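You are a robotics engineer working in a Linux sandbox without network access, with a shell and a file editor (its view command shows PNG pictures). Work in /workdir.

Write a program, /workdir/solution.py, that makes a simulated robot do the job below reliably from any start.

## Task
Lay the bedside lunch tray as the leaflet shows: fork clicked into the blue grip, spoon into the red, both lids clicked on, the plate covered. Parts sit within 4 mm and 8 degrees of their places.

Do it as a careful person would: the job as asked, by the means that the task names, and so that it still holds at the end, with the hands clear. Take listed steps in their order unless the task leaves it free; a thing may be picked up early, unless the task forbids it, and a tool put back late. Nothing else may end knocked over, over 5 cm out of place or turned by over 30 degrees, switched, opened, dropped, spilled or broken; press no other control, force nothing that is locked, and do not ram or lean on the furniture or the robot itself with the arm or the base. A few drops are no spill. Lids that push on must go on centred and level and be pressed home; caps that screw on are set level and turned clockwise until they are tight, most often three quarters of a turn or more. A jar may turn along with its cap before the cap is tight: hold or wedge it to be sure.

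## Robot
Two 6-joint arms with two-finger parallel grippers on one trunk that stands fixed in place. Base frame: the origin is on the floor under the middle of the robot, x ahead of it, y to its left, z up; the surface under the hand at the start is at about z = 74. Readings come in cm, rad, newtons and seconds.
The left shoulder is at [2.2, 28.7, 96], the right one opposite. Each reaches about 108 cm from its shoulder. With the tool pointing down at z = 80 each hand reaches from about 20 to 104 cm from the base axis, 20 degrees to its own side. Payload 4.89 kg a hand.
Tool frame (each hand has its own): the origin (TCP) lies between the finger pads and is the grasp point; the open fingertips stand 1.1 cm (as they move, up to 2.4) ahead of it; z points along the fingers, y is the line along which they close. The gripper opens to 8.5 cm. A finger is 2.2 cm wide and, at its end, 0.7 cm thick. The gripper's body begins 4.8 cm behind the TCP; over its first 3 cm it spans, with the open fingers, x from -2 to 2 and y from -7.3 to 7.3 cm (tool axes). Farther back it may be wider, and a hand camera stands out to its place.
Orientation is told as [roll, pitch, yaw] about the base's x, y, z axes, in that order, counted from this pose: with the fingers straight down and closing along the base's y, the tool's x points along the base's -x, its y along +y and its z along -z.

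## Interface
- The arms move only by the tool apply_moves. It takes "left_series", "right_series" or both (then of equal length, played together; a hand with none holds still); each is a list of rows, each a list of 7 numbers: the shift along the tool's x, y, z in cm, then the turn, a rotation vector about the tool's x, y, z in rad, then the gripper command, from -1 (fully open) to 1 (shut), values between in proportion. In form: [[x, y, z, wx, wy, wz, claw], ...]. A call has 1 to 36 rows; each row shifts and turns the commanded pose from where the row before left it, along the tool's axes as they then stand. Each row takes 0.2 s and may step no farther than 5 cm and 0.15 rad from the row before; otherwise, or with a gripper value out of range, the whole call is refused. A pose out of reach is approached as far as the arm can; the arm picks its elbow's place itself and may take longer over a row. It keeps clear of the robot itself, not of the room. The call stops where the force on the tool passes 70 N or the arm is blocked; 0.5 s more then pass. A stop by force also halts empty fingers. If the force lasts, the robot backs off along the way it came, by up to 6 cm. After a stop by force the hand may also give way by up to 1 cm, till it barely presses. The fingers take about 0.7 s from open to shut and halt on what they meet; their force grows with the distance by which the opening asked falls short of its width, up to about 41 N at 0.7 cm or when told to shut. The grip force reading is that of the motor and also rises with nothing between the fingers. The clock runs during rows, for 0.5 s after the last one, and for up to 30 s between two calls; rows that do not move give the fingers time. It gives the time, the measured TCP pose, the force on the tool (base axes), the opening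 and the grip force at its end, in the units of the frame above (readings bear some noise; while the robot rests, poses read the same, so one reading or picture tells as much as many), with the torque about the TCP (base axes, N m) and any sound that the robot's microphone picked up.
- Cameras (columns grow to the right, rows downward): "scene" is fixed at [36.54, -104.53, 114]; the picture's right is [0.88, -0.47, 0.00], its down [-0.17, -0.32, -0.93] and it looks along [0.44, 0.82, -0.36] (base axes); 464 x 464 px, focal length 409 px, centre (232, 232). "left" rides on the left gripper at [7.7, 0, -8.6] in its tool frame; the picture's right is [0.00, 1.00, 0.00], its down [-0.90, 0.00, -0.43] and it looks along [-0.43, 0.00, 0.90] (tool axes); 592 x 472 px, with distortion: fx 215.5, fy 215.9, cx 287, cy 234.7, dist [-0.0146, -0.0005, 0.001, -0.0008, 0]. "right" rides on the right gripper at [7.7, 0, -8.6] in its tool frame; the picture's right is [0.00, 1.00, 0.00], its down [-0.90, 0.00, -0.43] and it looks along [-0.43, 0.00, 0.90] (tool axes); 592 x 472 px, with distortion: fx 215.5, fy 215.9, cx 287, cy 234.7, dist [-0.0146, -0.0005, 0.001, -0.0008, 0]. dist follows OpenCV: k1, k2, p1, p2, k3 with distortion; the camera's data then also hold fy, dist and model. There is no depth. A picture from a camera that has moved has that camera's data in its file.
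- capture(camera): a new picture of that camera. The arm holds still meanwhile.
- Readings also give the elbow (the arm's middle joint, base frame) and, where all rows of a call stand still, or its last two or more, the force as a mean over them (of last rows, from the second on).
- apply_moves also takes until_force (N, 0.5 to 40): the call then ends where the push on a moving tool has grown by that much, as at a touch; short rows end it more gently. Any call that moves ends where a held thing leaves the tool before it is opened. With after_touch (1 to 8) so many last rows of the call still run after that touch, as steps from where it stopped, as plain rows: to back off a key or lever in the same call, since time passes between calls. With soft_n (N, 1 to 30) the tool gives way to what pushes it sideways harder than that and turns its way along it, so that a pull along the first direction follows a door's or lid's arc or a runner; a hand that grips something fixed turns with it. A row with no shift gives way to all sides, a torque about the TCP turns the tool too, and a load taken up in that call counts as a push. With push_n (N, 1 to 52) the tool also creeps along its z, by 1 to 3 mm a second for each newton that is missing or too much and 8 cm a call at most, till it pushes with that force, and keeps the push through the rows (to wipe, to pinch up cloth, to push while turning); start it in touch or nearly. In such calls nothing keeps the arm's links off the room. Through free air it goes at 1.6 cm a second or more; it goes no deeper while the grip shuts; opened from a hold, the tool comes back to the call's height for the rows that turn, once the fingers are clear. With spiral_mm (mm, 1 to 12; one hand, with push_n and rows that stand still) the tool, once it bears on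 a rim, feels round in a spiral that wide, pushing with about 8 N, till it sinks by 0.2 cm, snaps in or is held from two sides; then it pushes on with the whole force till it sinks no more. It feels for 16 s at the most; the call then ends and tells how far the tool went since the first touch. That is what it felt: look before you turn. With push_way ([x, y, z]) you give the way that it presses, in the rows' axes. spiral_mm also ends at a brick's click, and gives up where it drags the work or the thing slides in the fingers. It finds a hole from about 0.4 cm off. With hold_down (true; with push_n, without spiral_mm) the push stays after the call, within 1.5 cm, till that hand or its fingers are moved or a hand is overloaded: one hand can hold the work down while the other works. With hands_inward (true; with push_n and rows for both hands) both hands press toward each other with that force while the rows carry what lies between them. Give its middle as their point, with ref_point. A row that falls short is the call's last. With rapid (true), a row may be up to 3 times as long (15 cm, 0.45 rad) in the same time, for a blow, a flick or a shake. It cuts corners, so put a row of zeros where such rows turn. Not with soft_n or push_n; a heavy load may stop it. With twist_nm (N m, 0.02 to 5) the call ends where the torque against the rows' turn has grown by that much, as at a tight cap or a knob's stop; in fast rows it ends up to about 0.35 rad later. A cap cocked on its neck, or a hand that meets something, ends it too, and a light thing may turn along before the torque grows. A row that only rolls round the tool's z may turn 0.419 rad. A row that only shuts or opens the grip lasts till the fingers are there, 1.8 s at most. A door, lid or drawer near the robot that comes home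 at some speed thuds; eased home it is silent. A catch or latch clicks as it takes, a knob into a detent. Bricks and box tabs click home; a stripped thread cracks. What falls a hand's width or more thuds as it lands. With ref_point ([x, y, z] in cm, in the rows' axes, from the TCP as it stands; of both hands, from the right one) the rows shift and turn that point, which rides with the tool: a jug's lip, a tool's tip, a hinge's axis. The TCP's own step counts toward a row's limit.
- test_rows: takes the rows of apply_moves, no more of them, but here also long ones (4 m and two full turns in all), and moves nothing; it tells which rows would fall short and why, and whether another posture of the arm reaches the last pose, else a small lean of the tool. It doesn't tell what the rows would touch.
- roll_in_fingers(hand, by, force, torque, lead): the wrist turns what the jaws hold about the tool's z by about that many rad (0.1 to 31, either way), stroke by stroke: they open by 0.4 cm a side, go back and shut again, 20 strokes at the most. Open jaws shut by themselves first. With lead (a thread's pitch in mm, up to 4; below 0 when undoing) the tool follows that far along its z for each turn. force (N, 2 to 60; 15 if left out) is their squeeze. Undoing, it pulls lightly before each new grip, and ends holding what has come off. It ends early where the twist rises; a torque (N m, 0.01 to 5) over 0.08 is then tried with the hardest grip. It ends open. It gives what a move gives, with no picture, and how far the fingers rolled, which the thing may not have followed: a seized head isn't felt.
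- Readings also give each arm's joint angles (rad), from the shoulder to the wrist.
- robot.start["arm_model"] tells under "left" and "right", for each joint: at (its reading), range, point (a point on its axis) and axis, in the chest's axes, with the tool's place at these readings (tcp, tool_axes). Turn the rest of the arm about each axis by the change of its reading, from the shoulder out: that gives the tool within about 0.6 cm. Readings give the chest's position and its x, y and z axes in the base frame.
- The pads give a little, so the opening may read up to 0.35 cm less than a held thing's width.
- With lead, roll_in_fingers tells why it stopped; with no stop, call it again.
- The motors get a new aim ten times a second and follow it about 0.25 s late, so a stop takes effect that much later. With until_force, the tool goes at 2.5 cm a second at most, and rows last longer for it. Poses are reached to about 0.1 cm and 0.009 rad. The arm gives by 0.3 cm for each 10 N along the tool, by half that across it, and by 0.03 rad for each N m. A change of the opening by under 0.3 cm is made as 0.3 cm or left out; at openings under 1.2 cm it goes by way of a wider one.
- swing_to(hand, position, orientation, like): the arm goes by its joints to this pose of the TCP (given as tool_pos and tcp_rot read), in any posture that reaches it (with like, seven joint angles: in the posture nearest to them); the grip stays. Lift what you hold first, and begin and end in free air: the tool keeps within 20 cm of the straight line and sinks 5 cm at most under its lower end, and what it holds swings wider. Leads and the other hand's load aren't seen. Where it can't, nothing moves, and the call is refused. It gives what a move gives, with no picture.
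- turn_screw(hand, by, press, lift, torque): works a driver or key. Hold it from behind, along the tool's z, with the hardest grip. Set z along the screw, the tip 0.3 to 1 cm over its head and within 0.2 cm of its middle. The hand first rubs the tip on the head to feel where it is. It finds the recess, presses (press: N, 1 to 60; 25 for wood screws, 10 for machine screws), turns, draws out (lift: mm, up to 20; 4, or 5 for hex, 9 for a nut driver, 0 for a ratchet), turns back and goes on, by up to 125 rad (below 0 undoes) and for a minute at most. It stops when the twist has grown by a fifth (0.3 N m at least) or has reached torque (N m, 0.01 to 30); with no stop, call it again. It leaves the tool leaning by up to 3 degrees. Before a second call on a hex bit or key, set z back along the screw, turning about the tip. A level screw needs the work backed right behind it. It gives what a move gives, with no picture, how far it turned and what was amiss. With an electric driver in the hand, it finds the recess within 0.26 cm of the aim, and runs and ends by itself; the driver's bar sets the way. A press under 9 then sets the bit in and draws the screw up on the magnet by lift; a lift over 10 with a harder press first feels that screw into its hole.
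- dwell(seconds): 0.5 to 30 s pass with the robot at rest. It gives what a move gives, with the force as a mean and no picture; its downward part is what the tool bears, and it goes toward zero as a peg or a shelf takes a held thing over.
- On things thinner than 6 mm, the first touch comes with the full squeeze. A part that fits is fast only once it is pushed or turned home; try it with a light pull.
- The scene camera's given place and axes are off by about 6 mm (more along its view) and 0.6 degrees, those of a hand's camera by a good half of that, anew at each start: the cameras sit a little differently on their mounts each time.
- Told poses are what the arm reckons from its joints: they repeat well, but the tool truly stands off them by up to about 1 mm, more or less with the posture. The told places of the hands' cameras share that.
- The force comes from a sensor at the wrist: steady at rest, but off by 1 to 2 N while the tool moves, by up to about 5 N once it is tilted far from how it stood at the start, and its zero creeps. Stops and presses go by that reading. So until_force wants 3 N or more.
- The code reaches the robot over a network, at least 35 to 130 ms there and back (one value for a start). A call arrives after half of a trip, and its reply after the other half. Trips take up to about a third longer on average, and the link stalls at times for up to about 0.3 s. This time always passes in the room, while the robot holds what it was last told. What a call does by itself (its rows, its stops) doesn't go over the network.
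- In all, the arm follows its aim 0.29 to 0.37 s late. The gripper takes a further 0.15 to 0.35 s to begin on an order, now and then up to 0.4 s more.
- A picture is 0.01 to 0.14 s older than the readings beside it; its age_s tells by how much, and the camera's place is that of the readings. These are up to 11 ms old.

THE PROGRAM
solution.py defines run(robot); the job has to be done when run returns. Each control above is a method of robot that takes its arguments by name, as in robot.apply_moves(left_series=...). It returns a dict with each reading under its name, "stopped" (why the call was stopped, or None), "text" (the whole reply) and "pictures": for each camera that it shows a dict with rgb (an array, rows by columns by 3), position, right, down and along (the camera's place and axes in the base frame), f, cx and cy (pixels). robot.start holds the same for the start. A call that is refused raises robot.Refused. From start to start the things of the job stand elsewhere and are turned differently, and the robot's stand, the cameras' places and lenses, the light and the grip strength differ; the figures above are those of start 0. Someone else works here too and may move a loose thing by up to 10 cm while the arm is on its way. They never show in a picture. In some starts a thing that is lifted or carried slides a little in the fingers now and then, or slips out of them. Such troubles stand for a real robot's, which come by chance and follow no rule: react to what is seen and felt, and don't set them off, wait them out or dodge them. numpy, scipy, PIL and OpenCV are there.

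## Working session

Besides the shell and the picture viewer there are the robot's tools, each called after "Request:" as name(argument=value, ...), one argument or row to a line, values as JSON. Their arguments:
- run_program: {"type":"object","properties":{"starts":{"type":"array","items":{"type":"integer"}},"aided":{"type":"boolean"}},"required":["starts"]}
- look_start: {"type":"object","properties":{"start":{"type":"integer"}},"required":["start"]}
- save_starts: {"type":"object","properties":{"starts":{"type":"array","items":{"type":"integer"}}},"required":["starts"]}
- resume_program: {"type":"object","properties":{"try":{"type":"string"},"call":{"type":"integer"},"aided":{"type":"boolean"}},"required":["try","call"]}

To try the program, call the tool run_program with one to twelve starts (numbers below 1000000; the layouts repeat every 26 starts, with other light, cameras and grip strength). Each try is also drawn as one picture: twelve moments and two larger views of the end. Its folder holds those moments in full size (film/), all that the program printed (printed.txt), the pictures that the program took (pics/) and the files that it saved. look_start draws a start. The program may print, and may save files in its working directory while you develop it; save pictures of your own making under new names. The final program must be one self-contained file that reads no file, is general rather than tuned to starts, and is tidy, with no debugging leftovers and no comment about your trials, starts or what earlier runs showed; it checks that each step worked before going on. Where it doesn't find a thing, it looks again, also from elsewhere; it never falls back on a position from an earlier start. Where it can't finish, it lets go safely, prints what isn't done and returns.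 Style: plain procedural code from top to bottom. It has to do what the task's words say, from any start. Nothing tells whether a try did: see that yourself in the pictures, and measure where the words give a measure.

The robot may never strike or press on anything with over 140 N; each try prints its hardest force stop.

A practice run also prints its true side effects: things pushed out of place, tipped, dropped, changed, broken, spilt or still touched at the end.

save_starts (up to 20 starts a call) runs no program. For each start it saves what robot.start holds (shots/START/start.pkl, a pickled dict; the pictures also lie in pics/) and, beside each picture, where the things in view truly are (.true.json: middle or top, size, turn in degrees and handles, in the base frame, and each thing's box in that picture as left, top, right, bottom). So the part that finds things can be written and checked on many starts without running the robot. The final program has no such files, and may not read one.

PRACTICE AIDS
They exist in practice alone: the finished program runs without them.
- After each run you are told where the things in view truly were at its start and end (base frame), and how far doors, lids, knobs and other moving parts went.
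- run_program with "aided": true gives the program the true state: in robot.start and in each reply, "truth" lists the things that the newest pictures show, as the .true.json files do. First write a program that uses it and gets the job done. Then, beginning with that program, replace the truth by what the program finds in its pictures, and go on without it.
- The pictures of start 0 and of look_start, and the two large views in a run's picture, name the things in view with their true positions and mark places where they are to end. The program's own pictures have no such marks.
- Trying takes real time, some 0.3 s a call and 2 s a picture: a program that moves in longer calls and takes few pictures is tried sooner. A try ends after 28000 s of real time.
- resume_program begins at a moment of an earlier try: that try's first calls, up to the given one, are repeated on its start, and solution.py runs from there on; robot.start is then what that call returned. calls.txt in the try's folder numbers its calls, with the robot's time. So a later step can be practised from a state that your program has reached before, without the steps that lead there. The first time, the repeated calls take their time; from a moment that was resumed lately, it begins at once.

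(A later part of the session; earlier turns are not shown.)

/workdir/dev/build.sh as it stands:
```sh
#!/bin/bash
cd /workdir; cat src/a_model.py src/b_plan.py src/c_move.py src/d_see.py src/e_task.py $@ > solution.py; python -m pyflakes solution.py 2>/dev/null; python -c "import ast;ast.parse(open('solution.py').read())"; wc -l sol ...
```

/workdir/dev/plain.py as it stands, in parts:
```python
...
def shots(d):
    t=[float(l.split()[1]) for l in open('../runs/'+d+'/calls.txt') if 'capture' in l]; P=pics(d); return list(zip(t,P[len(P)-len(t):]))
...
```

Request:
run_program(
  starts=[1041,1042,1018],
  aided=true,
)

```text
start 1041: the program ran to its end; ended at 734 s after 386 calls; force stops 0; side effects: none; picture: runs/042_start1041/film.png
truly, at the start (base frame, cm): bedside tray middle [66.4, 1.2, 75.5], turned -91.0 degrees; lipped plate middle [67.9, 33.8, 75.6], turned -92.0 degrees; pea soup bowl middle [88.3, -27.3, 76.3], turned -69.0 degrees; two-handled holder middle [70.5, -28.1, 76.5], turned 171.0 degrees; peach dessert pot middle [90.8, -6.2, 76.2], turned -179.0 degrees; tablet cup middle [90.8, -16.9, 75.5], turned -172.0 degrees; plate cover middle [97.9, 36.4, 76.8], turned -56.0 degrees; feeding beaker middle [58.7, -27.3, 78.6], turned 57.0 degrees; diet card middle [89.0, 4.3, 77.3], turned -102.0 degrees; weighted grip middle [61.0, 53.3, 79.0], turned -12.0 degrees; weighted grip middle [55.7, 54.3, 79.0], turned 73.0 degrees; short fork middle [57.2, -40.9, 75.8], turned -20.0 degrees; short spoon middle [62.0, -42.3, 75.5], turned -20.0 degrees; soup bowl lid middle [73.1, -48.7, 75.5], turned 92.0 degrees; spout lid middle [70.7, -39.2, 75.7], turned 95.0 degrees; cutlery rest middle [59.8, -41.0, 74.7],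 turned -110.0 degrees
truly, at the end (base frame, cm): bedside tray middle [66.4, 1.2, 75.5], turned -91.0 degrees; lipped plate middle [67.9, 33.8, 75.6], turned -92.0 degrees; pea soup bowl middle [88.3, -27.3, 76.3], turned -69.0 degrees; two-handled holder middle [70.5, -28.1, 76.5], turned 171.0 degrees; peach dessert pot middle [76.3, -0.2, 76.9], turned 179.0 degrees; tablet cup middle [76.4, 7.3, 76.2], turned -145.0 degrees; plate cover middle [97.9, 36.4, 76.8], turned -56.0 degrees; feeding beaker middle [58.7, -27.3, 78.6], turned 57.0 degrees; diet card middle [76.7, 15.6, 77.2], turned -91.0 degrees; weighted grip middle [58.3, -0.4, 76.6], turned -91.0 degrees; weighted grip middle [58.2, -5.2, 76.6], turned 90.0 degrees; short fork middle [65.2, -0.5, 76.7], turned 89.0 degrees; short spoon middle [64.8, -5.3, 76.5], turned 89.0 degrees; soup bowl lid middle [73.1, -48.7, 75.5], turned 92.0 degrees; spout lid middle [70.7, -39.2, 75.7], turned 95.0 degrees; card stand middle [89.0, 4.3, 75.0], turned -102.0 degrees
0 problems; 225 s: the spoon was mistaken for the fork cpu 140

start 1042: the program ran to its end; ended at 640 s after 309 calls; force stops 0; side effects: none; picture: runs/042_start1042/film.png
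truly, at the start (base frame, cm): bedside tray middle [74.7, 3.5, 75.5], turned 91.0 degrees; lipped plate middle [63.9, 39.2, 75.6], turned -127.0 degrees; pea soup bowl middle [96.8, -11.1, 76.3], turned 84.0 degrees; two-handled holder middle [76.5, -25.0, 76.5], turned -86.0 degrees; peach dessert pot middle [76.9, -37.7, 76.2], turned 40.0 degrees; tablet cup middle [93.8, 2.4, 75.5], turned 91.0 degrees; plate cover middle [92.2, 40.4, 76.8], turned 140.0 degrees; feeding beaker middle [86.4, -22.1, 78.6], turned -84.0 degrees; diet card middle [96.0, 12.5, 77.3], turned -111.0 degrees; weighted grip middle [63.1, 58.2, 79.0], turned -19.0 degrees; weighted grip middle [82.7, 58.0, 79.0], turned -85.0 degrees; short fork middle [63.3, -38.2, 75.8], turned 0.0 degrees; short spoon middle [68.3, -37.9, 75.5], turned 0.0 degrees; soup bowl lid middle [90.9, -32.1, 75.5], turned 177.0 degrees; spout lid middle [65.5, -23.4, 75.7], turned -82.0 degrees; cutlery rest middle [65.8, -37.4, 74.7], turned -90.0 degrees
truly, at the end (base frame, cm): bedside tray middle [74.7, 3.6, 75.5], turned 91.0 degrees; lipped plate middle [63.9, 39.2, 75.6], turned -127.0 degrees; pea soup bowl middle [96.8, -11.1, 76.3], turned 84.0 degrees; two-handled holder middle [76.5, -25.0, 76.5], turned -86.0 degrees; peach dessert pot middle [64.9, 4.6, 76.9], turned 21.0 degrees; tablet cup middle [65.0, -2.7, 76.2], turned 132.0 degrees; plate cover middle [92.2, 40.4, 76.8], turned 140.0 degrees; feeding beaker middle [86.4, -22.1, 78.6], turned -84.0 degrees; diet card middle [64.8, -11.0, 77.2], turned -89.0 degrees; weighted grip middle [82.8, 5.4, 76.6], turned -89.0 degrees; weighted grip middle [82.7, 10.3, 76.6], turned 91.0 degrees; short fork middle [75.9, 5.3, 76.7], turned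 -89.0 degrees; short spoon middle [76.1, 10.2, 76.5], turned -89.0 degrees; soup bowl lid middle [90.9, -32.1, 75.5], turned 177.0 degrees; spout lid middle [65.5, -23.4, 75.7], turned -82.0 degrees; cutlery rest middle [65.8, -37.4, 74.7], turned -90.0 degrees
0 problems; 219 s: the spoon was mistaken for the fork cpu 137

start 1018: the program ran to its end; ended at 828 s after 420 calls; force stops 0; side effects: none; picture: runs/042_start1018/film.png
truly, at the start (base frame, cm): bedside tray middle [68.9, -9.8, 75.5], turned -89.0 degrees; lipped plate middle [62.9, 25.5, 75.6], turned -178.0 degrees; pea soup bowl middle [82.5, -38.9, 76.3], turned 11.0 degrees; two-handled holder middle [73.0, -60.8, 76.5], turned -28.0 degrees; peach dessert pot middle [89.7, -5.6, 76.2], turned -9.0 degrees; tablet cup middle [92.9, -23.0, 75.5], turned 144.0 degrees; plate cover middle [84.4, 21.9, 76.8], turned -89.0 degrees; feeding beaker middle [83.0, -50.9, 78.6], turned -8.0 degrees; diet card middle [89.8, 6.8, 77.3], turned -107.0 degrees; weighted grip middle [53.9, 13.5, 79.0], turned -177.0 degrees; weighted grip middle [83.8, 36.4, 79.0], turned -33.0 degrees; short fork middle [55.3, -53.4, 75.8], turned 3.0 degrees; short spoon middle [60.3, -52.9, 75.5], turned 3.0 degrees; soup bowl lid middle [104.1, -43.5, 75.5], turned -136.0 degrees; spout lid middle [67.9, -44.7, 75.7], turned 66.0 degrees; cutlery rest middle [57.8, -52.6, 74.7], turned -87.0 degrees
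truly, at the end (base frame, cm): bedside tray middle [68.9, -9.8, 75.5], turned -89.0 degrees; lipped plate middle [62.9, 25.5, 75.6], turned -178.0 degrees; pea soup bowl middle [82.5, -38.9, 76.3], turned 11.0 degrees; two-handled holder middle [73.0, -60.8, 76.5], turned -28.0 degrees; peach dessert pot middle [78.8, -10.8, 76.9], turned -5.0 degrees; tablet cup middle [78.6, -3.4, 76.2], turned 108.0 degrees; plate cover middle [84.4, 21.9, 76.8], turned -89.0 degrees; feeding beaker middle [83.0, -50.9, 78.6], turned -8.0 degrees; diet card middle [78.7, 4.9, 77.2], turned -89.0 degrees; weighted grip middle [60.9, -11.7, 76.6], turned 90.0 degrees; weighted grip middle [61.0, -16.6, 76.6], turned 91.0 degrees; short fork middle [67.8, -11.6, 76.7], turned 91.0 degrees; short spoon middle [67.6, -16.5, 76.5], turned 91.0 degrees; soup bowl lid middle [104.1, -43.5, 75.5], turned -136.0 degrees; spout lid middle [67.9, -44.7, 75.7], turned 66.0 degrees; card stand middle [89.8, 6.7, 75.0], turned -107.0 degrees
1 problems; 557 s: the cup could not be grasped cpu 177
```

```bash
cd /workdir/dev; for s in 1041 1042 1018; do f=../runs/042_start$s/log.txt; echo == $s; grep PRINT $f; awk '/> take \(card/{on=1} on&&/until=3/{n++; print $1,$5,$6,$7,$8,$9} on&&/let_go/{print n" tries"; exit}' $f | tr '\n' ';'; echo; done
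```

```text
== 1041
 224.8  PRINT 225 s: the spoon was mistaken for the fork
628.0 until=3 [76.95 15.55 79.96] F;632.4 until=3 [76.89 15.48 79.97] F;638.2 until=3 [77.07 15.44 79.95] F;642.7 until=3 [76.78 15.5 79.75] F;649.7 until=3 [77.11 15.48 79.95] F;654.4 until=3 [77. 15.6 79.94] F;658.9 until=3 [76.96 15.45 79.95] F;663.2 until=3 [76.89 15.63 79.94] F;667.7 until=3 [77.04 15.61 79.94] F;674.6 until=3 [76.78 15.49 79.81] F;679.1 until=3 [77.05 15.47 79.98] F;684.9 until=3 [76.69 15.51 79.67] F;690.8 until=3 [77.2 15.6 79.95] F;697.8 until=3 [76.87 15.6 79.96] F;703.5 until=3 [77.11 15.63 79.95] F;710.4 until=3 [76.72 15.44 79.64] F;717.5 until=3 [77.17 15.54 79.93] F;724.3 until=3 [76.68 15.61 78.8 ];
== 1042
 218.7  PRINT 219 s: the spoon was mistaken for the fork
624.5 until=3 [ 64.61 -10.98 79.29];631.6 until=3 [ 64.58 -10.96 78.81];
== 1018
 227.0  PRINT 227 s: the spoon was mistaken for the fork
 557.3  PRINT 557 s: the cup could not be grasped
716.7 until=3 [78.89 4.77 80.03] F;721.1 until=3 [78.76 4.8 79.99] F;727.9 until=3 [78.92 4.87 80.01] F;732.4 until=3 [78.61 4.85 79.7 ];738.2 until=3 [78.94 4.71 80. ];744.9 until=3 [78.75 4.96 80. ];750.5 until=3 [78.8 4.74 79.99] F;757.3 until=3 [78.61 4.87 79.77] F;764.2 until=3 [78.86 4.91 79.99] F;771.4 until=3 [78.73 4.76 79.99] F;777.1 until=3 [78.91 4.75 80.01] F;782.6 until=3 [78.48 4.73 79.67] F;789.6 until=3 [79.09 4.81 79.98] F;794.0 until=3 [78.54 4.88 79.74] F;801.0 until=3 [78.98 4.88 79.98] F;807.9 until=3 [78.6 4.63 79.77] F;812.5 until=3 [78.95 4.71 79.99] F;819.3 until=3 [78.5 4.88 78.77] F;
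```

```bash
cd /workdir/dev; cat > ends_039.txt <<'E'
1040: 73.7 -13.2 75.5 -92;70.2 -2.6 76.3 -92;65.4 -27.6 77.1 -9;81.3 -25.8 77.2 -92;83.4 -14.7 76.9 -64;83.7 -7.2 76.2 106;70.3 -2.5 79.9 49;81.3 -25.7 79.7 171;84.1 1.0 77.2 -91;65.6 -14.8 76.6 -92;65.5 -19.6 76.6 89;72.5 -15.0 76.8 88;72.1 -19.8 76.5 89;65.4 -27.6 80.2 -162;81.3 -25.7 85.0 -91
1041: 66.4 1.2 75.5 -91;62.7 11.9 76.3 -92;58.2 -13.2 77.1 -68;74.1 -11.3 77.2 89;76.3 -0.1 76.9 178;76.3 7.3 76.2 -142;62.7 11.8 79.9 -57;74.2 -11.3 79.7 57;76.7 15.5 77.2 89;58.3 -0.3 76.6 -91;58.2 -5.3 76.6 89;65.2 -0.4 76.7 89;64.8 -5.4 76.5 89;58.2 -13.2 80.2 91;74.2 -11.3 85.0 -90
1043: 72.0 -9.6 75.5 -94;68.6 1.2 76.3 -95;63.2 -23.6 77.1 45;78.9 -22.6 77.2 86;81.8 -11.4 76.9 105;82.2 -3.9 76.2 97;68.6 1.2 79.9 -64;79.0 -22.7 79.7 68;82.9 4.2 77.2 -94;63.8 -10.9 76.6 -94;63.5 -15.8 76.6 -93;70.7 -11.3 76.7 86;70.1 -16.2 76.5 86;63.2 -23.6 80.2 23;79.0 -22.7 85.0 -94
1044: 68.9 -9.8 75.5 -89;64.8 0.7 76.3 -90;61.3 -24.5 77.1 13;77.0 -22.2 77.2 -89;78.8 -10.8 76.9 -7;78.6 -3.4 76.2 105;64.7 0.6 79.9 -89;76.9 -22.1 79.7 -6;78.7 4.9 77.2 -88;60.9 -11.7 76.6 90;61.0 -16.6 76.6 91;67.8 -11.6 76.7 91;67.6 -16.5 76.5 91;61.3 -24.5 80.2 -135;76.9 -22.1 85.0 -91
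E
cat > ends_040.txt <<'E'
1046: 72.8 -5.3 75.5 -89;68.5 5.2 76.3 -89;65.1 -20.0 77.1 -56;80.8 -17.7 77.2 -89;82.7 -6.3 76.9 123;82.6 1.1 76.2 107;68.6 5.1 79.9 -101;80.8 -17.7 79.7 69;82.6 9.4 77.2 -89;64.8 -7.3 76.6 -89;64.8 -12.0 76.6 91;71.7 -7.2 76.7 91;71.5 -11.9 76.5 91;65.1 -20.0 80.2 -101;80.8 -17.7 85.0 -91
1047: 67.9 -21.2 75.5 -81;62.2 -11.6 76.3 -81;62.4 -36.9 77.1 56;77.7 -32.4 77.2 -81;77.9 -20.9 76.9 -172;76.7 -13.6 76.2 -170;62.3 -11.6 79.9 -85;77.8 -32.5 79.7 -164;75.6 -5.4 77.2 -81;60.2 -24.3 76.6 99;61.0 -29.0 76.6 98;67.0 -23.3 76.7 99;67.5 -28.0 76.5 99;62.4 -36.9 80.2 25;77.8 -32.5 85.0 -81
1048: 68.8 -10.3 75.5 -92;65.2 0.5 76.3 -92;60.4 -24.5 77.1 -35;76.2 -23.0 77.2 88;78.6 -11.7 76.9 88;78.8 -4.4 76.2 -22;65.2 0.4 79.9 127;76.1 -22.9 79.7 -35;79.3 3.9 77.2 -92;60.7 -11.9 76.6 -92;60.5 -16.6 76.6 88;67.6 -12.1 76.8 88;67.1 -16.8 76.5 88;60.4 -24.5 80.2 47;76.1 -22.9 85.0 -88
1049: 65.2 -0.6 75.5 -89;61.1 9.8 76.3 -90;57.5 -15.4 77.1 -90;73.2 -13.0 77.2 -89;75.1 -1.7 76.9 -66;74.9 5.8 76.2 108;61.0 9.9 79.9 -166;73.1 -13.0 79.7 34;75.0 14.0 77.2 -89;57.1 -2.6 76.6 91;57.2 -7.3 76.6 -89;64.0 -2.5 76.7 91;63.8 -7.2 76.5 91;57.5 -15.4 80.2 -162;73.1 -13.0 85.0 -93
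E
python ends.py ends_039.txt; python ends.py ends_040.txt; python - <<'E'
exec(open('plain.py').read())
S=shots('040_start1045')[-4:]
cv2.imwrite('../tmp/a.png',np.hstack([cv2.imread(f)[20:380,110:480] for t,f in S]))
E
```

```text
1040 OK  worst mm: beaker 3.6 | deg: card 1.0 | height mm: fork 0.5
1041 OK  worst mm: beaker 2.6 | deg: plate 1.0 | height mm: fork 0.5
1043 OK  worst mm: bowl 2.0 | deg: plate 1.0 | height mm: fork 0.5
1044 OK  worst mm: bowl 1.5 | deg: spoutlid 2.0 | height mm: fork 0.5
1046 OK  worst mm: plate 1.4 | deg: spoutlid 2.0 | height mm: fork 0.5
1047 OK  worst mm: beaker 3.0 | deg: red 1.0 | height mm: fork 0.5
1048 OK  worst mm: beaker 1.7 | deg: spoutlid 4.0 | height mm: fork 0.5
1049 OK  worst mm: beaker 1.2 | deg: spoutlid 4.0 | height mm: fork 0.5
```

View /workdir/tmp/a.png

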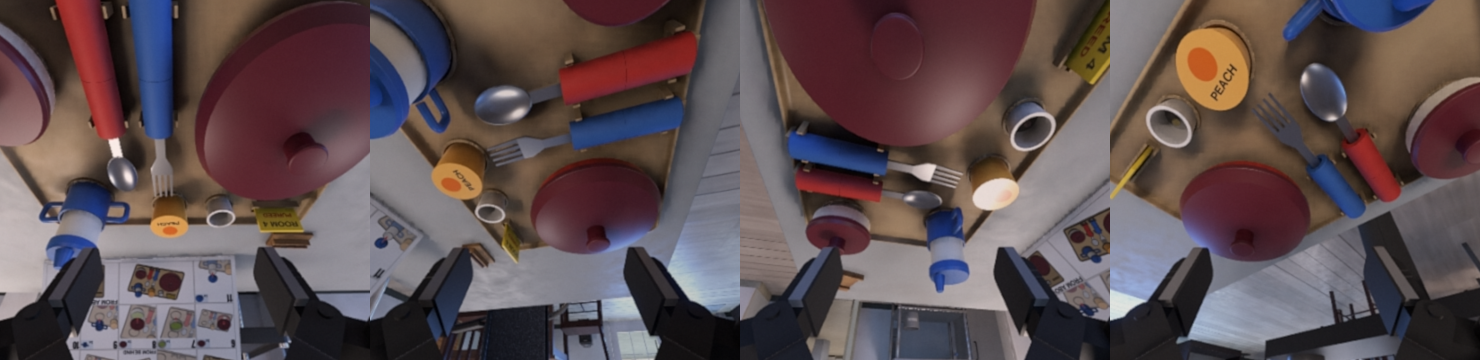

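```bash
cd /workdir; ls; wc -l src/*.py; grep -n "FINE_NUDGES\|NUDGES" src/*.py; cat dev/inj_swap.py
```

```text
dev
pics
runs
shots
solution.py
src
start0
tmp
  229 src/a_model.py
  242 src/b_plan.py
  117 src/c_move.py
  387 src/d_see.py
  736 src/e_task.py
 1711 total
src/e_task.py:325:NUDGES = np.array([(0, 0), (0, 0), (0.1, 0), (-0.1, 0), (0, 0.14), (0, -0.14), (0.2, 0), (-0.2, 0),
src/e_task.py:328:FINE_NUDGES = np.array(sorted([(0.08 * x, 0.08 * y) for x in range(-1, 2) for y in range(-5, 6)],
src/e_task.py:401:    for x, y in FINE_NUDGES if name == "card" else NUDGES:
src/e_task.py:555:    for x, z in NUDGES[:14]:

_sv=survey
def survey():
    _sv(); WORLD['fork'],WORLD['spoon']=WORLD['spoon'],WORLD['fork']
FINE_NUDGES=FINE_NUDGES+(0.05,0.25)
for _n in ('plate','cover','bowl','bowl lid','holder','beaker','spout lid'): _STOP=True
_lay=lay
def lay(name,again):
    if name=='plate': raise SystemExit
    return _lay(name,again)
```

```bash
cd /workdir; grep -n "^def " src/e_task.py src/c_move.py
```

```text
src/e_task.py:21:def overview(stations=OVERVIEW):
src/e_task.py:33:def look_at(hand, target, away, stations, count=4):
src/e_task.py:47:def look_round(target, away, stations=ROUND_ABOUT, count=4):
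src/e_task.py:55:def look_against(frame):
src/e_task.py:63:def note(name, frame):
src/e_task.py:73:def postures(name):
src/e_task.py:80:def calibrate(views, tray):
src/e_task.py:85:def find_tray(views):
src/e_task.py:95:def find_set_out(name, views):
src/e_task.py:106:def survey():
src/e_task.py:134:def in_sight(name, view, points):
src/e_task.py:141:def right_way_round(name, views, frame):
src/e_task.py:156:def loosely(name):
src/e_task.py:161:def find_fallen(name, views, last):
src/e_task.py:171:def search(name):
src/e_task.py:199:def twirls(name):
src/e_task.py:204:def recheck(name, view):
src/e_task.py:217:def tell_apart(name, view):
src/e_task.py:227:def on_edge(hand):
src/e_task.py:232:def recheck_load(hand):
src/e_task.py:252:def on_top(name):
src/e_task.py:258:def gone(name, view):
src/e_task.py:266:def watch(view, target):
src/e_task.py:282:def goal_of(name):
src/e_task.py:291:def misplaced(name):
src/e_task.py:302:def inspect():
src/e_task.py:332:def take(name, goal):
src/e_task.py:379:def lift(hand):
src/e_task.py:384:def let_go(hand):
src/e_task.py:393:def put(hand, goal, depth):
src/e_task.py:418:def put_back(hand):
src/e_task.py:431:def stopovers(name, clear_of):
src/e_task.py:456:def carry(name, goal, depth):
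src/e_task.py:465:def set_aside(name, clear_of=()):
src/e_task.py:475:def touch_down(hand, end, depth):
src/e_task.py:484:def drag(name):
src/e_task.py:503:def make_way(name):
src/e_task.py:517:def hold_tray(hand, clear_of):
src/e_task.py:533:def push_till_click(hand, way, most, length):
src/e_task.py:546:def thread(hand, name):
src/e_task.py:565:def insert(name):
src/e_task.py:587:def rolled(name, views):
src/e_task.py:600:def roll_grip(name, turn):
src/e_task.py:630:def level_cutlery():
src/e_task.py:644:def press_lid(name):
src/e_task.py:670:def lay(name, again):
src/e_task.py:696:def attempt(step, *arguments):
src/e_task.py:706:def lay_all(tries):
src/e_task.py:722:def run(robot):
src/c_move.py:5:def send(hand, rows, **options):
src/c_move.py:22:def follow(hand, path, step=3.5, **options):
src/c_move.py:43:def move(hand, end, step=2.0, **options):
src/c_move.py:51:def settle(hand, end):
src/c_move.py:63:def travel(hand, end):
src/c_move.py:79:def jaws(hand, width):
src/c_move.py:87:def park(hand):
src/c_move.py:94:def park_both():
src/c_move.py:99:def begin(robot):
src/c_move.py:113:def viewpoint(target, away, yaw, lean):
```

```bash
cd /workdir; sed -n 318,430p src/e_task.py; sed -n 1,62p src/c_move.py
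```

```text
        fast = {name, on_top(name), on_top(on_top(name))} & set(LAID) & {*CUTLERY, *LIDS}
        if not fast and (misplaced(name) > 1 or grade < FOUND and not on_top(name)):
            LAID[:] = [part for part in LAID if part not in (name, on_top(name))]


# ---------------------------------------------------------------- handling

NUDGES = np.array([(0, 0), (0, 0), (0.1, 0), (-0.1, 0), (0, 0.14), (0, -0.14), (0.2, 0), (-0.2, 0),
                   (0.1, 0.14), (-0.1, -0.14), (0.1, -0.14), (-0.1, 0.14), (0, 0.28), (0, -0.28),
                   (0.25, 0.25), (-0.25, -0.25), (0.25, -0.25), (-0.25, 0.25)])
FINE_NUDGES = np.array(sorted([(0.08 * x, 0.08 * y) for x in range(-1, 2) for y in range(-5, 6)],
                              key=lambda nudge: np.hypot(2.4 * nudge[0], nudge[1])))


def take(name, goal):
    """Grasp a part so that it can go to a goal; give the hand, and the goal turned to suit the grasp."""
    spec = GRASPS[name]
    watched = 0
    for _ in range(7):
        choice = plan(name, WORLD[name], goal())
        if choice is None:
            raise RuntimeError("no hand can take the %s to its place" % name)
        hand, grasp, gap, deeper, end = choice
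        park(OTHER[hand])
        if watched == 0:
            watched = 1
            views = look_at(hand, (WORLD[name] + end)[:3, 3] / 2, 36, ((0, 0), (0, -20), (-40, -30)), 1)
            if any(watch(view, name) for view in views):
                continue
        jaws(hand, gap)
        travel(hand, backed_off(WORLD[name] @ grasp))
        if recheck(name, photograph(hand)) > 0.8:
            continue
        settle(hand, backed_off(WORLD[name] @ grasp, 0.8))
        view = photograph(hand)
        if recheck(name, view) > 0.25:
            continue
        if name in CUTLERY:
            tell_apart(name, view)
        if watched < 3 and watch(view, name):
            watched += 1
            continue
        aim = pose(z=-deeper) @ WORLD[name] @ grasp
        STATE["tried"].append(aim)
        if not move(hand, aim, 0.6, until_force=4):
            settle(hand, aim)
        if distance(tool(hand), aim) < 0.3 + 1.3 * deeper:
            jaws(hand, spec["squeeze"])
            if (abs(opening(hand) - spec["width"]) < min(0.5, 0.6 * spec["width"])
                    and STATE["reading"][hand + "_grip_force"] > 2):
                in_tool = inv(grasp)
                in_tool[2, 3] = (inv(tool(hand)) @ WORLD[name])[2, 3]
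                HELD[hand] = name, in_tool
                STATE["origin"] = WORLD[name] = tool(hand) @ in_tool
                return hand, end
            jaws(hand, gap)
        move(hand, backed_off(tool(hand)))
        break
    raise RuntimeError("the %s could not be grasped" % name)


def lift(hand):
    move(hand, pose(z=2.5) @ tool(hand), 1.0)
    recheck_load(hand)


def let_go(hand):
    """Open the fingers a little and draw them back."""
    name, _ = HELD.pop(hand)
    jaws(hand, GRASPS[name]["width"] + 0.8)
    move(hand, backed_off(tool(hand), 0.5), 1.0)
    jaws(hand, GRASPS[name]["gap"])
    move(hand, backed_off(tool(hand), 0.5))


def put(hand, goal, depth):
    """Lower the held part into its place, feeling for the way in, and let go."""
    name = HELD[hand][0]

    def aim(x, y, z):
        return pose(*WORLD["tray"][:3, :3] @ (x, y, z)) @ goal @ inv(HELD[hand][1])

    travel(hand, aim(0, 0, depth + 2.2))
    for x, y in FINE_NUDGES if name == "card" else NUDGES:
        view = recheck_load(hand)
        if gone("tray", view):
            raise RuntimeError("the tray is not where it was")
        if name == "card":  # its slot is so narrow that both have to be measured in one picture
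            seen, _ = fit("tray", [view], WORLD["tray"], (0.2, 0.2, 0, 0, 0, 0.004), pivot=goal)
            x, y = (x, y) + (seen @ inv(WORLD["tray"]) @ goal - goal)[:3, 3] @ WORLD["tray"][:3, :2]
        settle(hand, aim(x, y, depth + 0.5))
        move(hand, aim(x, y, -0.7), 0.2, until_force=3)
        if tool(hand)[2, 3] < aim(x, y, 0.3)[2, 3]:
            let_go(hand)
            WORLD[name] = goal
            return
        move(hand, aim(x, y, depth + 1.2), 1.0)
    raise RuntimeError("the %s does not go into its place" % name)


def put_back(hand):
    """Set the held part down where it was taken, or else where it is. Cutlery on edge is tipped onto the tray."""
    name, in_tool = HELD[hand]
    spot = goal_of(name) @ pose(y=6.5, pitch=25) if on_edge(hand) else STATE["origin"]
    try:
        park(OTHER[hand])
        travel(hand, pose(z=2.0) @ spot @ inv(in_tool))
    finally:
        if hand in HELD:
            move(hand, pose(z=TABLE - tool(hand)[2, 3]) @ tool(hand), 0.3, until_force=3)
            let_go(hand)




# ------------------------------------------------------------------ motion

def send(hand, rows, **options):
    """Play rows of (shift, turn) on one hand, keep the reading and see that nothing was lost."""
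    series = [[float(value) for value in row] + [STATE["claw"][hand]] for row in rows]
    try:
        reading = STATE["reading"] = STATE["robot"].apply_moves(**{hand + "_series": series}, **options)
    except STATE["robot"].Refused as refusal:
        raise RuntimeError("a move was refused: %s" % refusal)
    STATE["clicks"] += "snap" in str(reading.get("heard"))
    for holder, (name, in_tool) in list(HELD.items()):
        WORLD[name] = tool(holder) @ in_tool
        least = 0.2 if name in CUTLERY else 0.4 * GRASPS[name]["width"]
        if opening(holder) < least or reading[holder + "_grip_force"] < 2:
            del HELD[holder]
            raise RuntimeError("the %s fell from the fingers" % name)
    return reading["stopped"]


def follow(hand, path, step=3.5, **options):
    """Move through the poses of a path, in rows of at most step cm; give the reason of a stop."""
    legs = np.array([untwist(inv(a) @ b) for a, b in zip(path, path[1:])])
    marks = np.r_[0, np.cumsum(np.maximum(norm(legs[:, :3], axis=1) / step,
                                          norm(legs[:, 3:], axis=1) / 0.12) + 1e-6)]
    frames = []
    for mark in np.linspace(0, marks[-1], int(marks[-1]) + 2):
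        leg = min(np.searchsorted(marks, mark, "right"), len(legs)) - 1
        frames.append(path[leg] @ twist(legs[leg] * (mark - marks[leg]) / (marks[leg + 1] - marks[leg])))
    rows = [untwist(inv(a) @ b) for a, b in zip(frames, frames[1:])]
    if not options:
        rows.append(np.zeros(6))
    for first in range(0, len(rows), 36):
        stopped = send(hand, rows[first:first + 36], **options)
        if stopped:
            return stopped
    if not options and norm(STATE["reading"][hand + "_wrist_force"]) > 14:
        return "the hand presses on something"
    return None


def move(hand, end, step=2.0, **options):
    """Go straight to a pose. Leaving a thing that was only pressed may read as its loss; that is no stop."""
    stopped = follow(hand, [tool(hand), end], step, **options)
    if stopped and "left the tool" in stopped:
        stopped = follow(hand, [tool(hand), end], step, **options)
    return stopped


def settle(hand, end):
    """Move to a pose through free air and work off what the arm falls short of it."""
    for _ in range(3):
        error = untwist(inv(tool(hand)) @ end)
        if norm(error[:3]) < 0.06 and norm(error[3:]) < 0.008:
            return
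        if move(hand, end):
            raise RuntimeError("the %s hand was stopped" % hand)
    if distance(tool(hand), end) > 0.5:
        raise RuntimeError("the %s hand does not get to its place" % hand)
```

```bash
cd /workdir; cat dev/t_card2.py; ls runs | tail -5; ls runs/042*; grep -n "card" src/a_model.py src/b_plan.py
```

```text
exec(open('plain.py').read())
from layouts import truth
R=pickle.load(open('../tmp/card.pkl','rb'))
def T_of(f):
    j=json.load(open(f[:-4]+'.json')); C=pose(*j['position']); C[:3,:3]=np.c_[j['right'],j['down'],j['along']]; return C@inv(CAMERA)
back=norm((backed_off(np.eye(4)))[:3,3]); print(back)
for d,got in R.items():
    if len(got)<2: continue
    W=tw.world_of(truth(int(d.split('start')[1])%26)); G=inv(W['tray']@STEPS['card'][1]); F=[f for t,f in shots(d)]
    n=18 if d.endswith('1041') else len(got)
    def foot(T,up): # point 3.5 below the TCP along the upright of the first hover
        return (G@T@pose(*up))[:3,3]
    T0=T_of(got[0][0]); up=T0[:3,:3].T@np.array([0,0,-3.5])
    ok=foot(pose(z=-4)@T_of(F[F.index(got[n-1][0])+1])@pose(z=3.5),up) if n<18 else foot(T0,up)
    print(d[-4:],'lean %.0f'%angle(T0[:3,2],(0,0,-1)),'z %.1f'%ok[2],' '.join('(%+.1f %+.1f)'%tuple(10*(foot(T_of(g[0]),up)-ok)[:2]) for g in got[1:n]))
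040_start1049
041_start1042
042_start1018
042_start1041
042_start1042
runs/042_start1018:
calls.txt
film
film.png
log.txt
pics
printed.txt
snaps.pkl
solution.py

runs/042_start1041:
calls.txt
film
film.png
log.txt
pics
printed.txt
snaps.pkl
solution.py

runs/042_start1042:
calls.txt
film
film.png
log.txt
pics
printed.txt
snaps.pkl
solution.py
src/a_model.py:132:    "card": [block((-2.95, 2.95), (-0.17, 0.17), (0, 5))],
src/a_model.py:163:    "card": (6.0, 5.65, 7.6, 0.0, 3.5, 1.3, 1.7, 140, 180, (90, 270)),
src/a_model.py:175:         "card": [(0, 0, -1.5), (0, 0, 0.7)]}
src/a_model.py:185:    "card": ("tray", pose(-14.5, 10.0, FLOOR), 1.2),
src/a_model.py:195:FLAT = CUTLERY + ("card",)
src/a_model.py:196:TOPPLING = ("blue grip", "red grip", "card", "beaker", "cup", "pot", "holder")
```

```bash
cd /workdir; dev/build.sh; awk 'length>120' solution.py | wc -l; wc -l solution.py; cp solution.py tmp/solution_v11.py; grep -n "open(\|pickle\|imwrite\|truth" solution.py; cat dev/ends.py; cat dev/t_card.py
```

```text
1711 solution.py
0
1711 solution.py
"""end-state check from the true end positions that run_program reports (x y z yaw per thing)"""
import sys, numpy as np
N='tray plate bowl holder pot cup cover beaker card blue red fork spoon bowllid spoutlid'.split()
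UV=dict(plate=(-10.5,-4),bowl=(14.6,-8),holder=(12.5,7.8),pot=(1.2,9.8),cup=(-6.2,9.8),card=(-14.5,10),blue=(1.8,-8.05),red=(6.6,-8.05),fork=(1.8,-1.15),spoon=(6.6,-1.45))
UV.update(cover=UV['plate'],bowllid=UV['bowl'],beaker=UV['holder'],spoutlid=UV['holder'])
Z=dict(plate=76.3,bowl=77.1,holder=77.2,pot=76.9,cup=76.2,card=77.2,cover=79.9,beaker=79.7,bowllid=80.2,spoutlid=85.0,blue=76.6,red=76.6,fork=76.75,spoon=76.5)
PER=dict(plate=(360,0),holder=(180,0),card=(180,0),blue=(180,0),red=(180,0),fork=(360,180),spoon=(360,180),spoutlid=(360,0))
for line in open(sys.argv[1]):
    s,rest=line.split(':'); T=dict(zip(N,(np.array(p.split(),float) for p in rest.split(';')))); assert len(T)==15
    x,y,_,a=T['tray']; c,n=np.cos(np.radians(a)),np.sin(np.radians(a)); e={};t={};z={}
    for k in UV:
        d=T[k][:2]-(x,y); e[k]=10*np.hypot(c*d[0]+n*d[1]-UV[k][0],-n*d[0]+c*d[1]-UV[k][1]); z[k]=10*abs(T[k][2]-Z[k])
        if k in PER: p,o=PER[k]; t[k]=abs((T[k][3]-a-o+p/2)%p-p/2)
    w=lambda d:'%s %.1f'%max(d.items(),key=lambda i:i[1])
    print(s,'OK ' if max(e.values())<4 and max(t.values())<8 and max(z.values())<1.1 else 'BAD','worst mm:',w(e),'| deg:',w(t),'| height mm:',w(z))
exec(open('plain.py').read())
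from layouts import truth
D=[os.path.basename(p) for k in ('028','029','031','037','038','039','040') for p in sorted(glob.glob('../runs/%s_*'%k))]
R={}
for d in D:
    W=tw.world_of(truth(int(d.split('start')[1])%26)); G=W['tray']@STEPS['card'][1]; got=[]
    for t,f in shots(d)[16:]:
        j=json.load(open(f[:-4]+'.json')); C=pose(*j['position']); C[:3,:3]=np.c_[j['right'],j['down'],j['along']]; T=C@inv(CAMERA)
        l=(inv(G)@T)[:3,3]
        if abs(l[0])<1.2 and abs(l[1])<1.2 and 5<l[2]<7.8: got.append((f,l,(inv(G)@T)[:3,2]))
    R[d]=got; print(d[-4:],len(got),end=' | ')
pickle.dump(R,open('../tmp/card.pkl','wb'))
I=[]
for d in ('039_start1041','029_start1015','037_start1024','037_start1025'):
    f,l,z=R[d][0]; print(d,l,z)
    im=cv2.resize(cv2.imread(f)[190:330,215:355],None,fx=2.8,fy=2.8,interpolation=cv2.INTER_CUBIC); I.append(np.clip(im*1.3,0,255).astype(np.uint8))
cv2.imwrite('../tmp/a.png',np.hstack(I))
```

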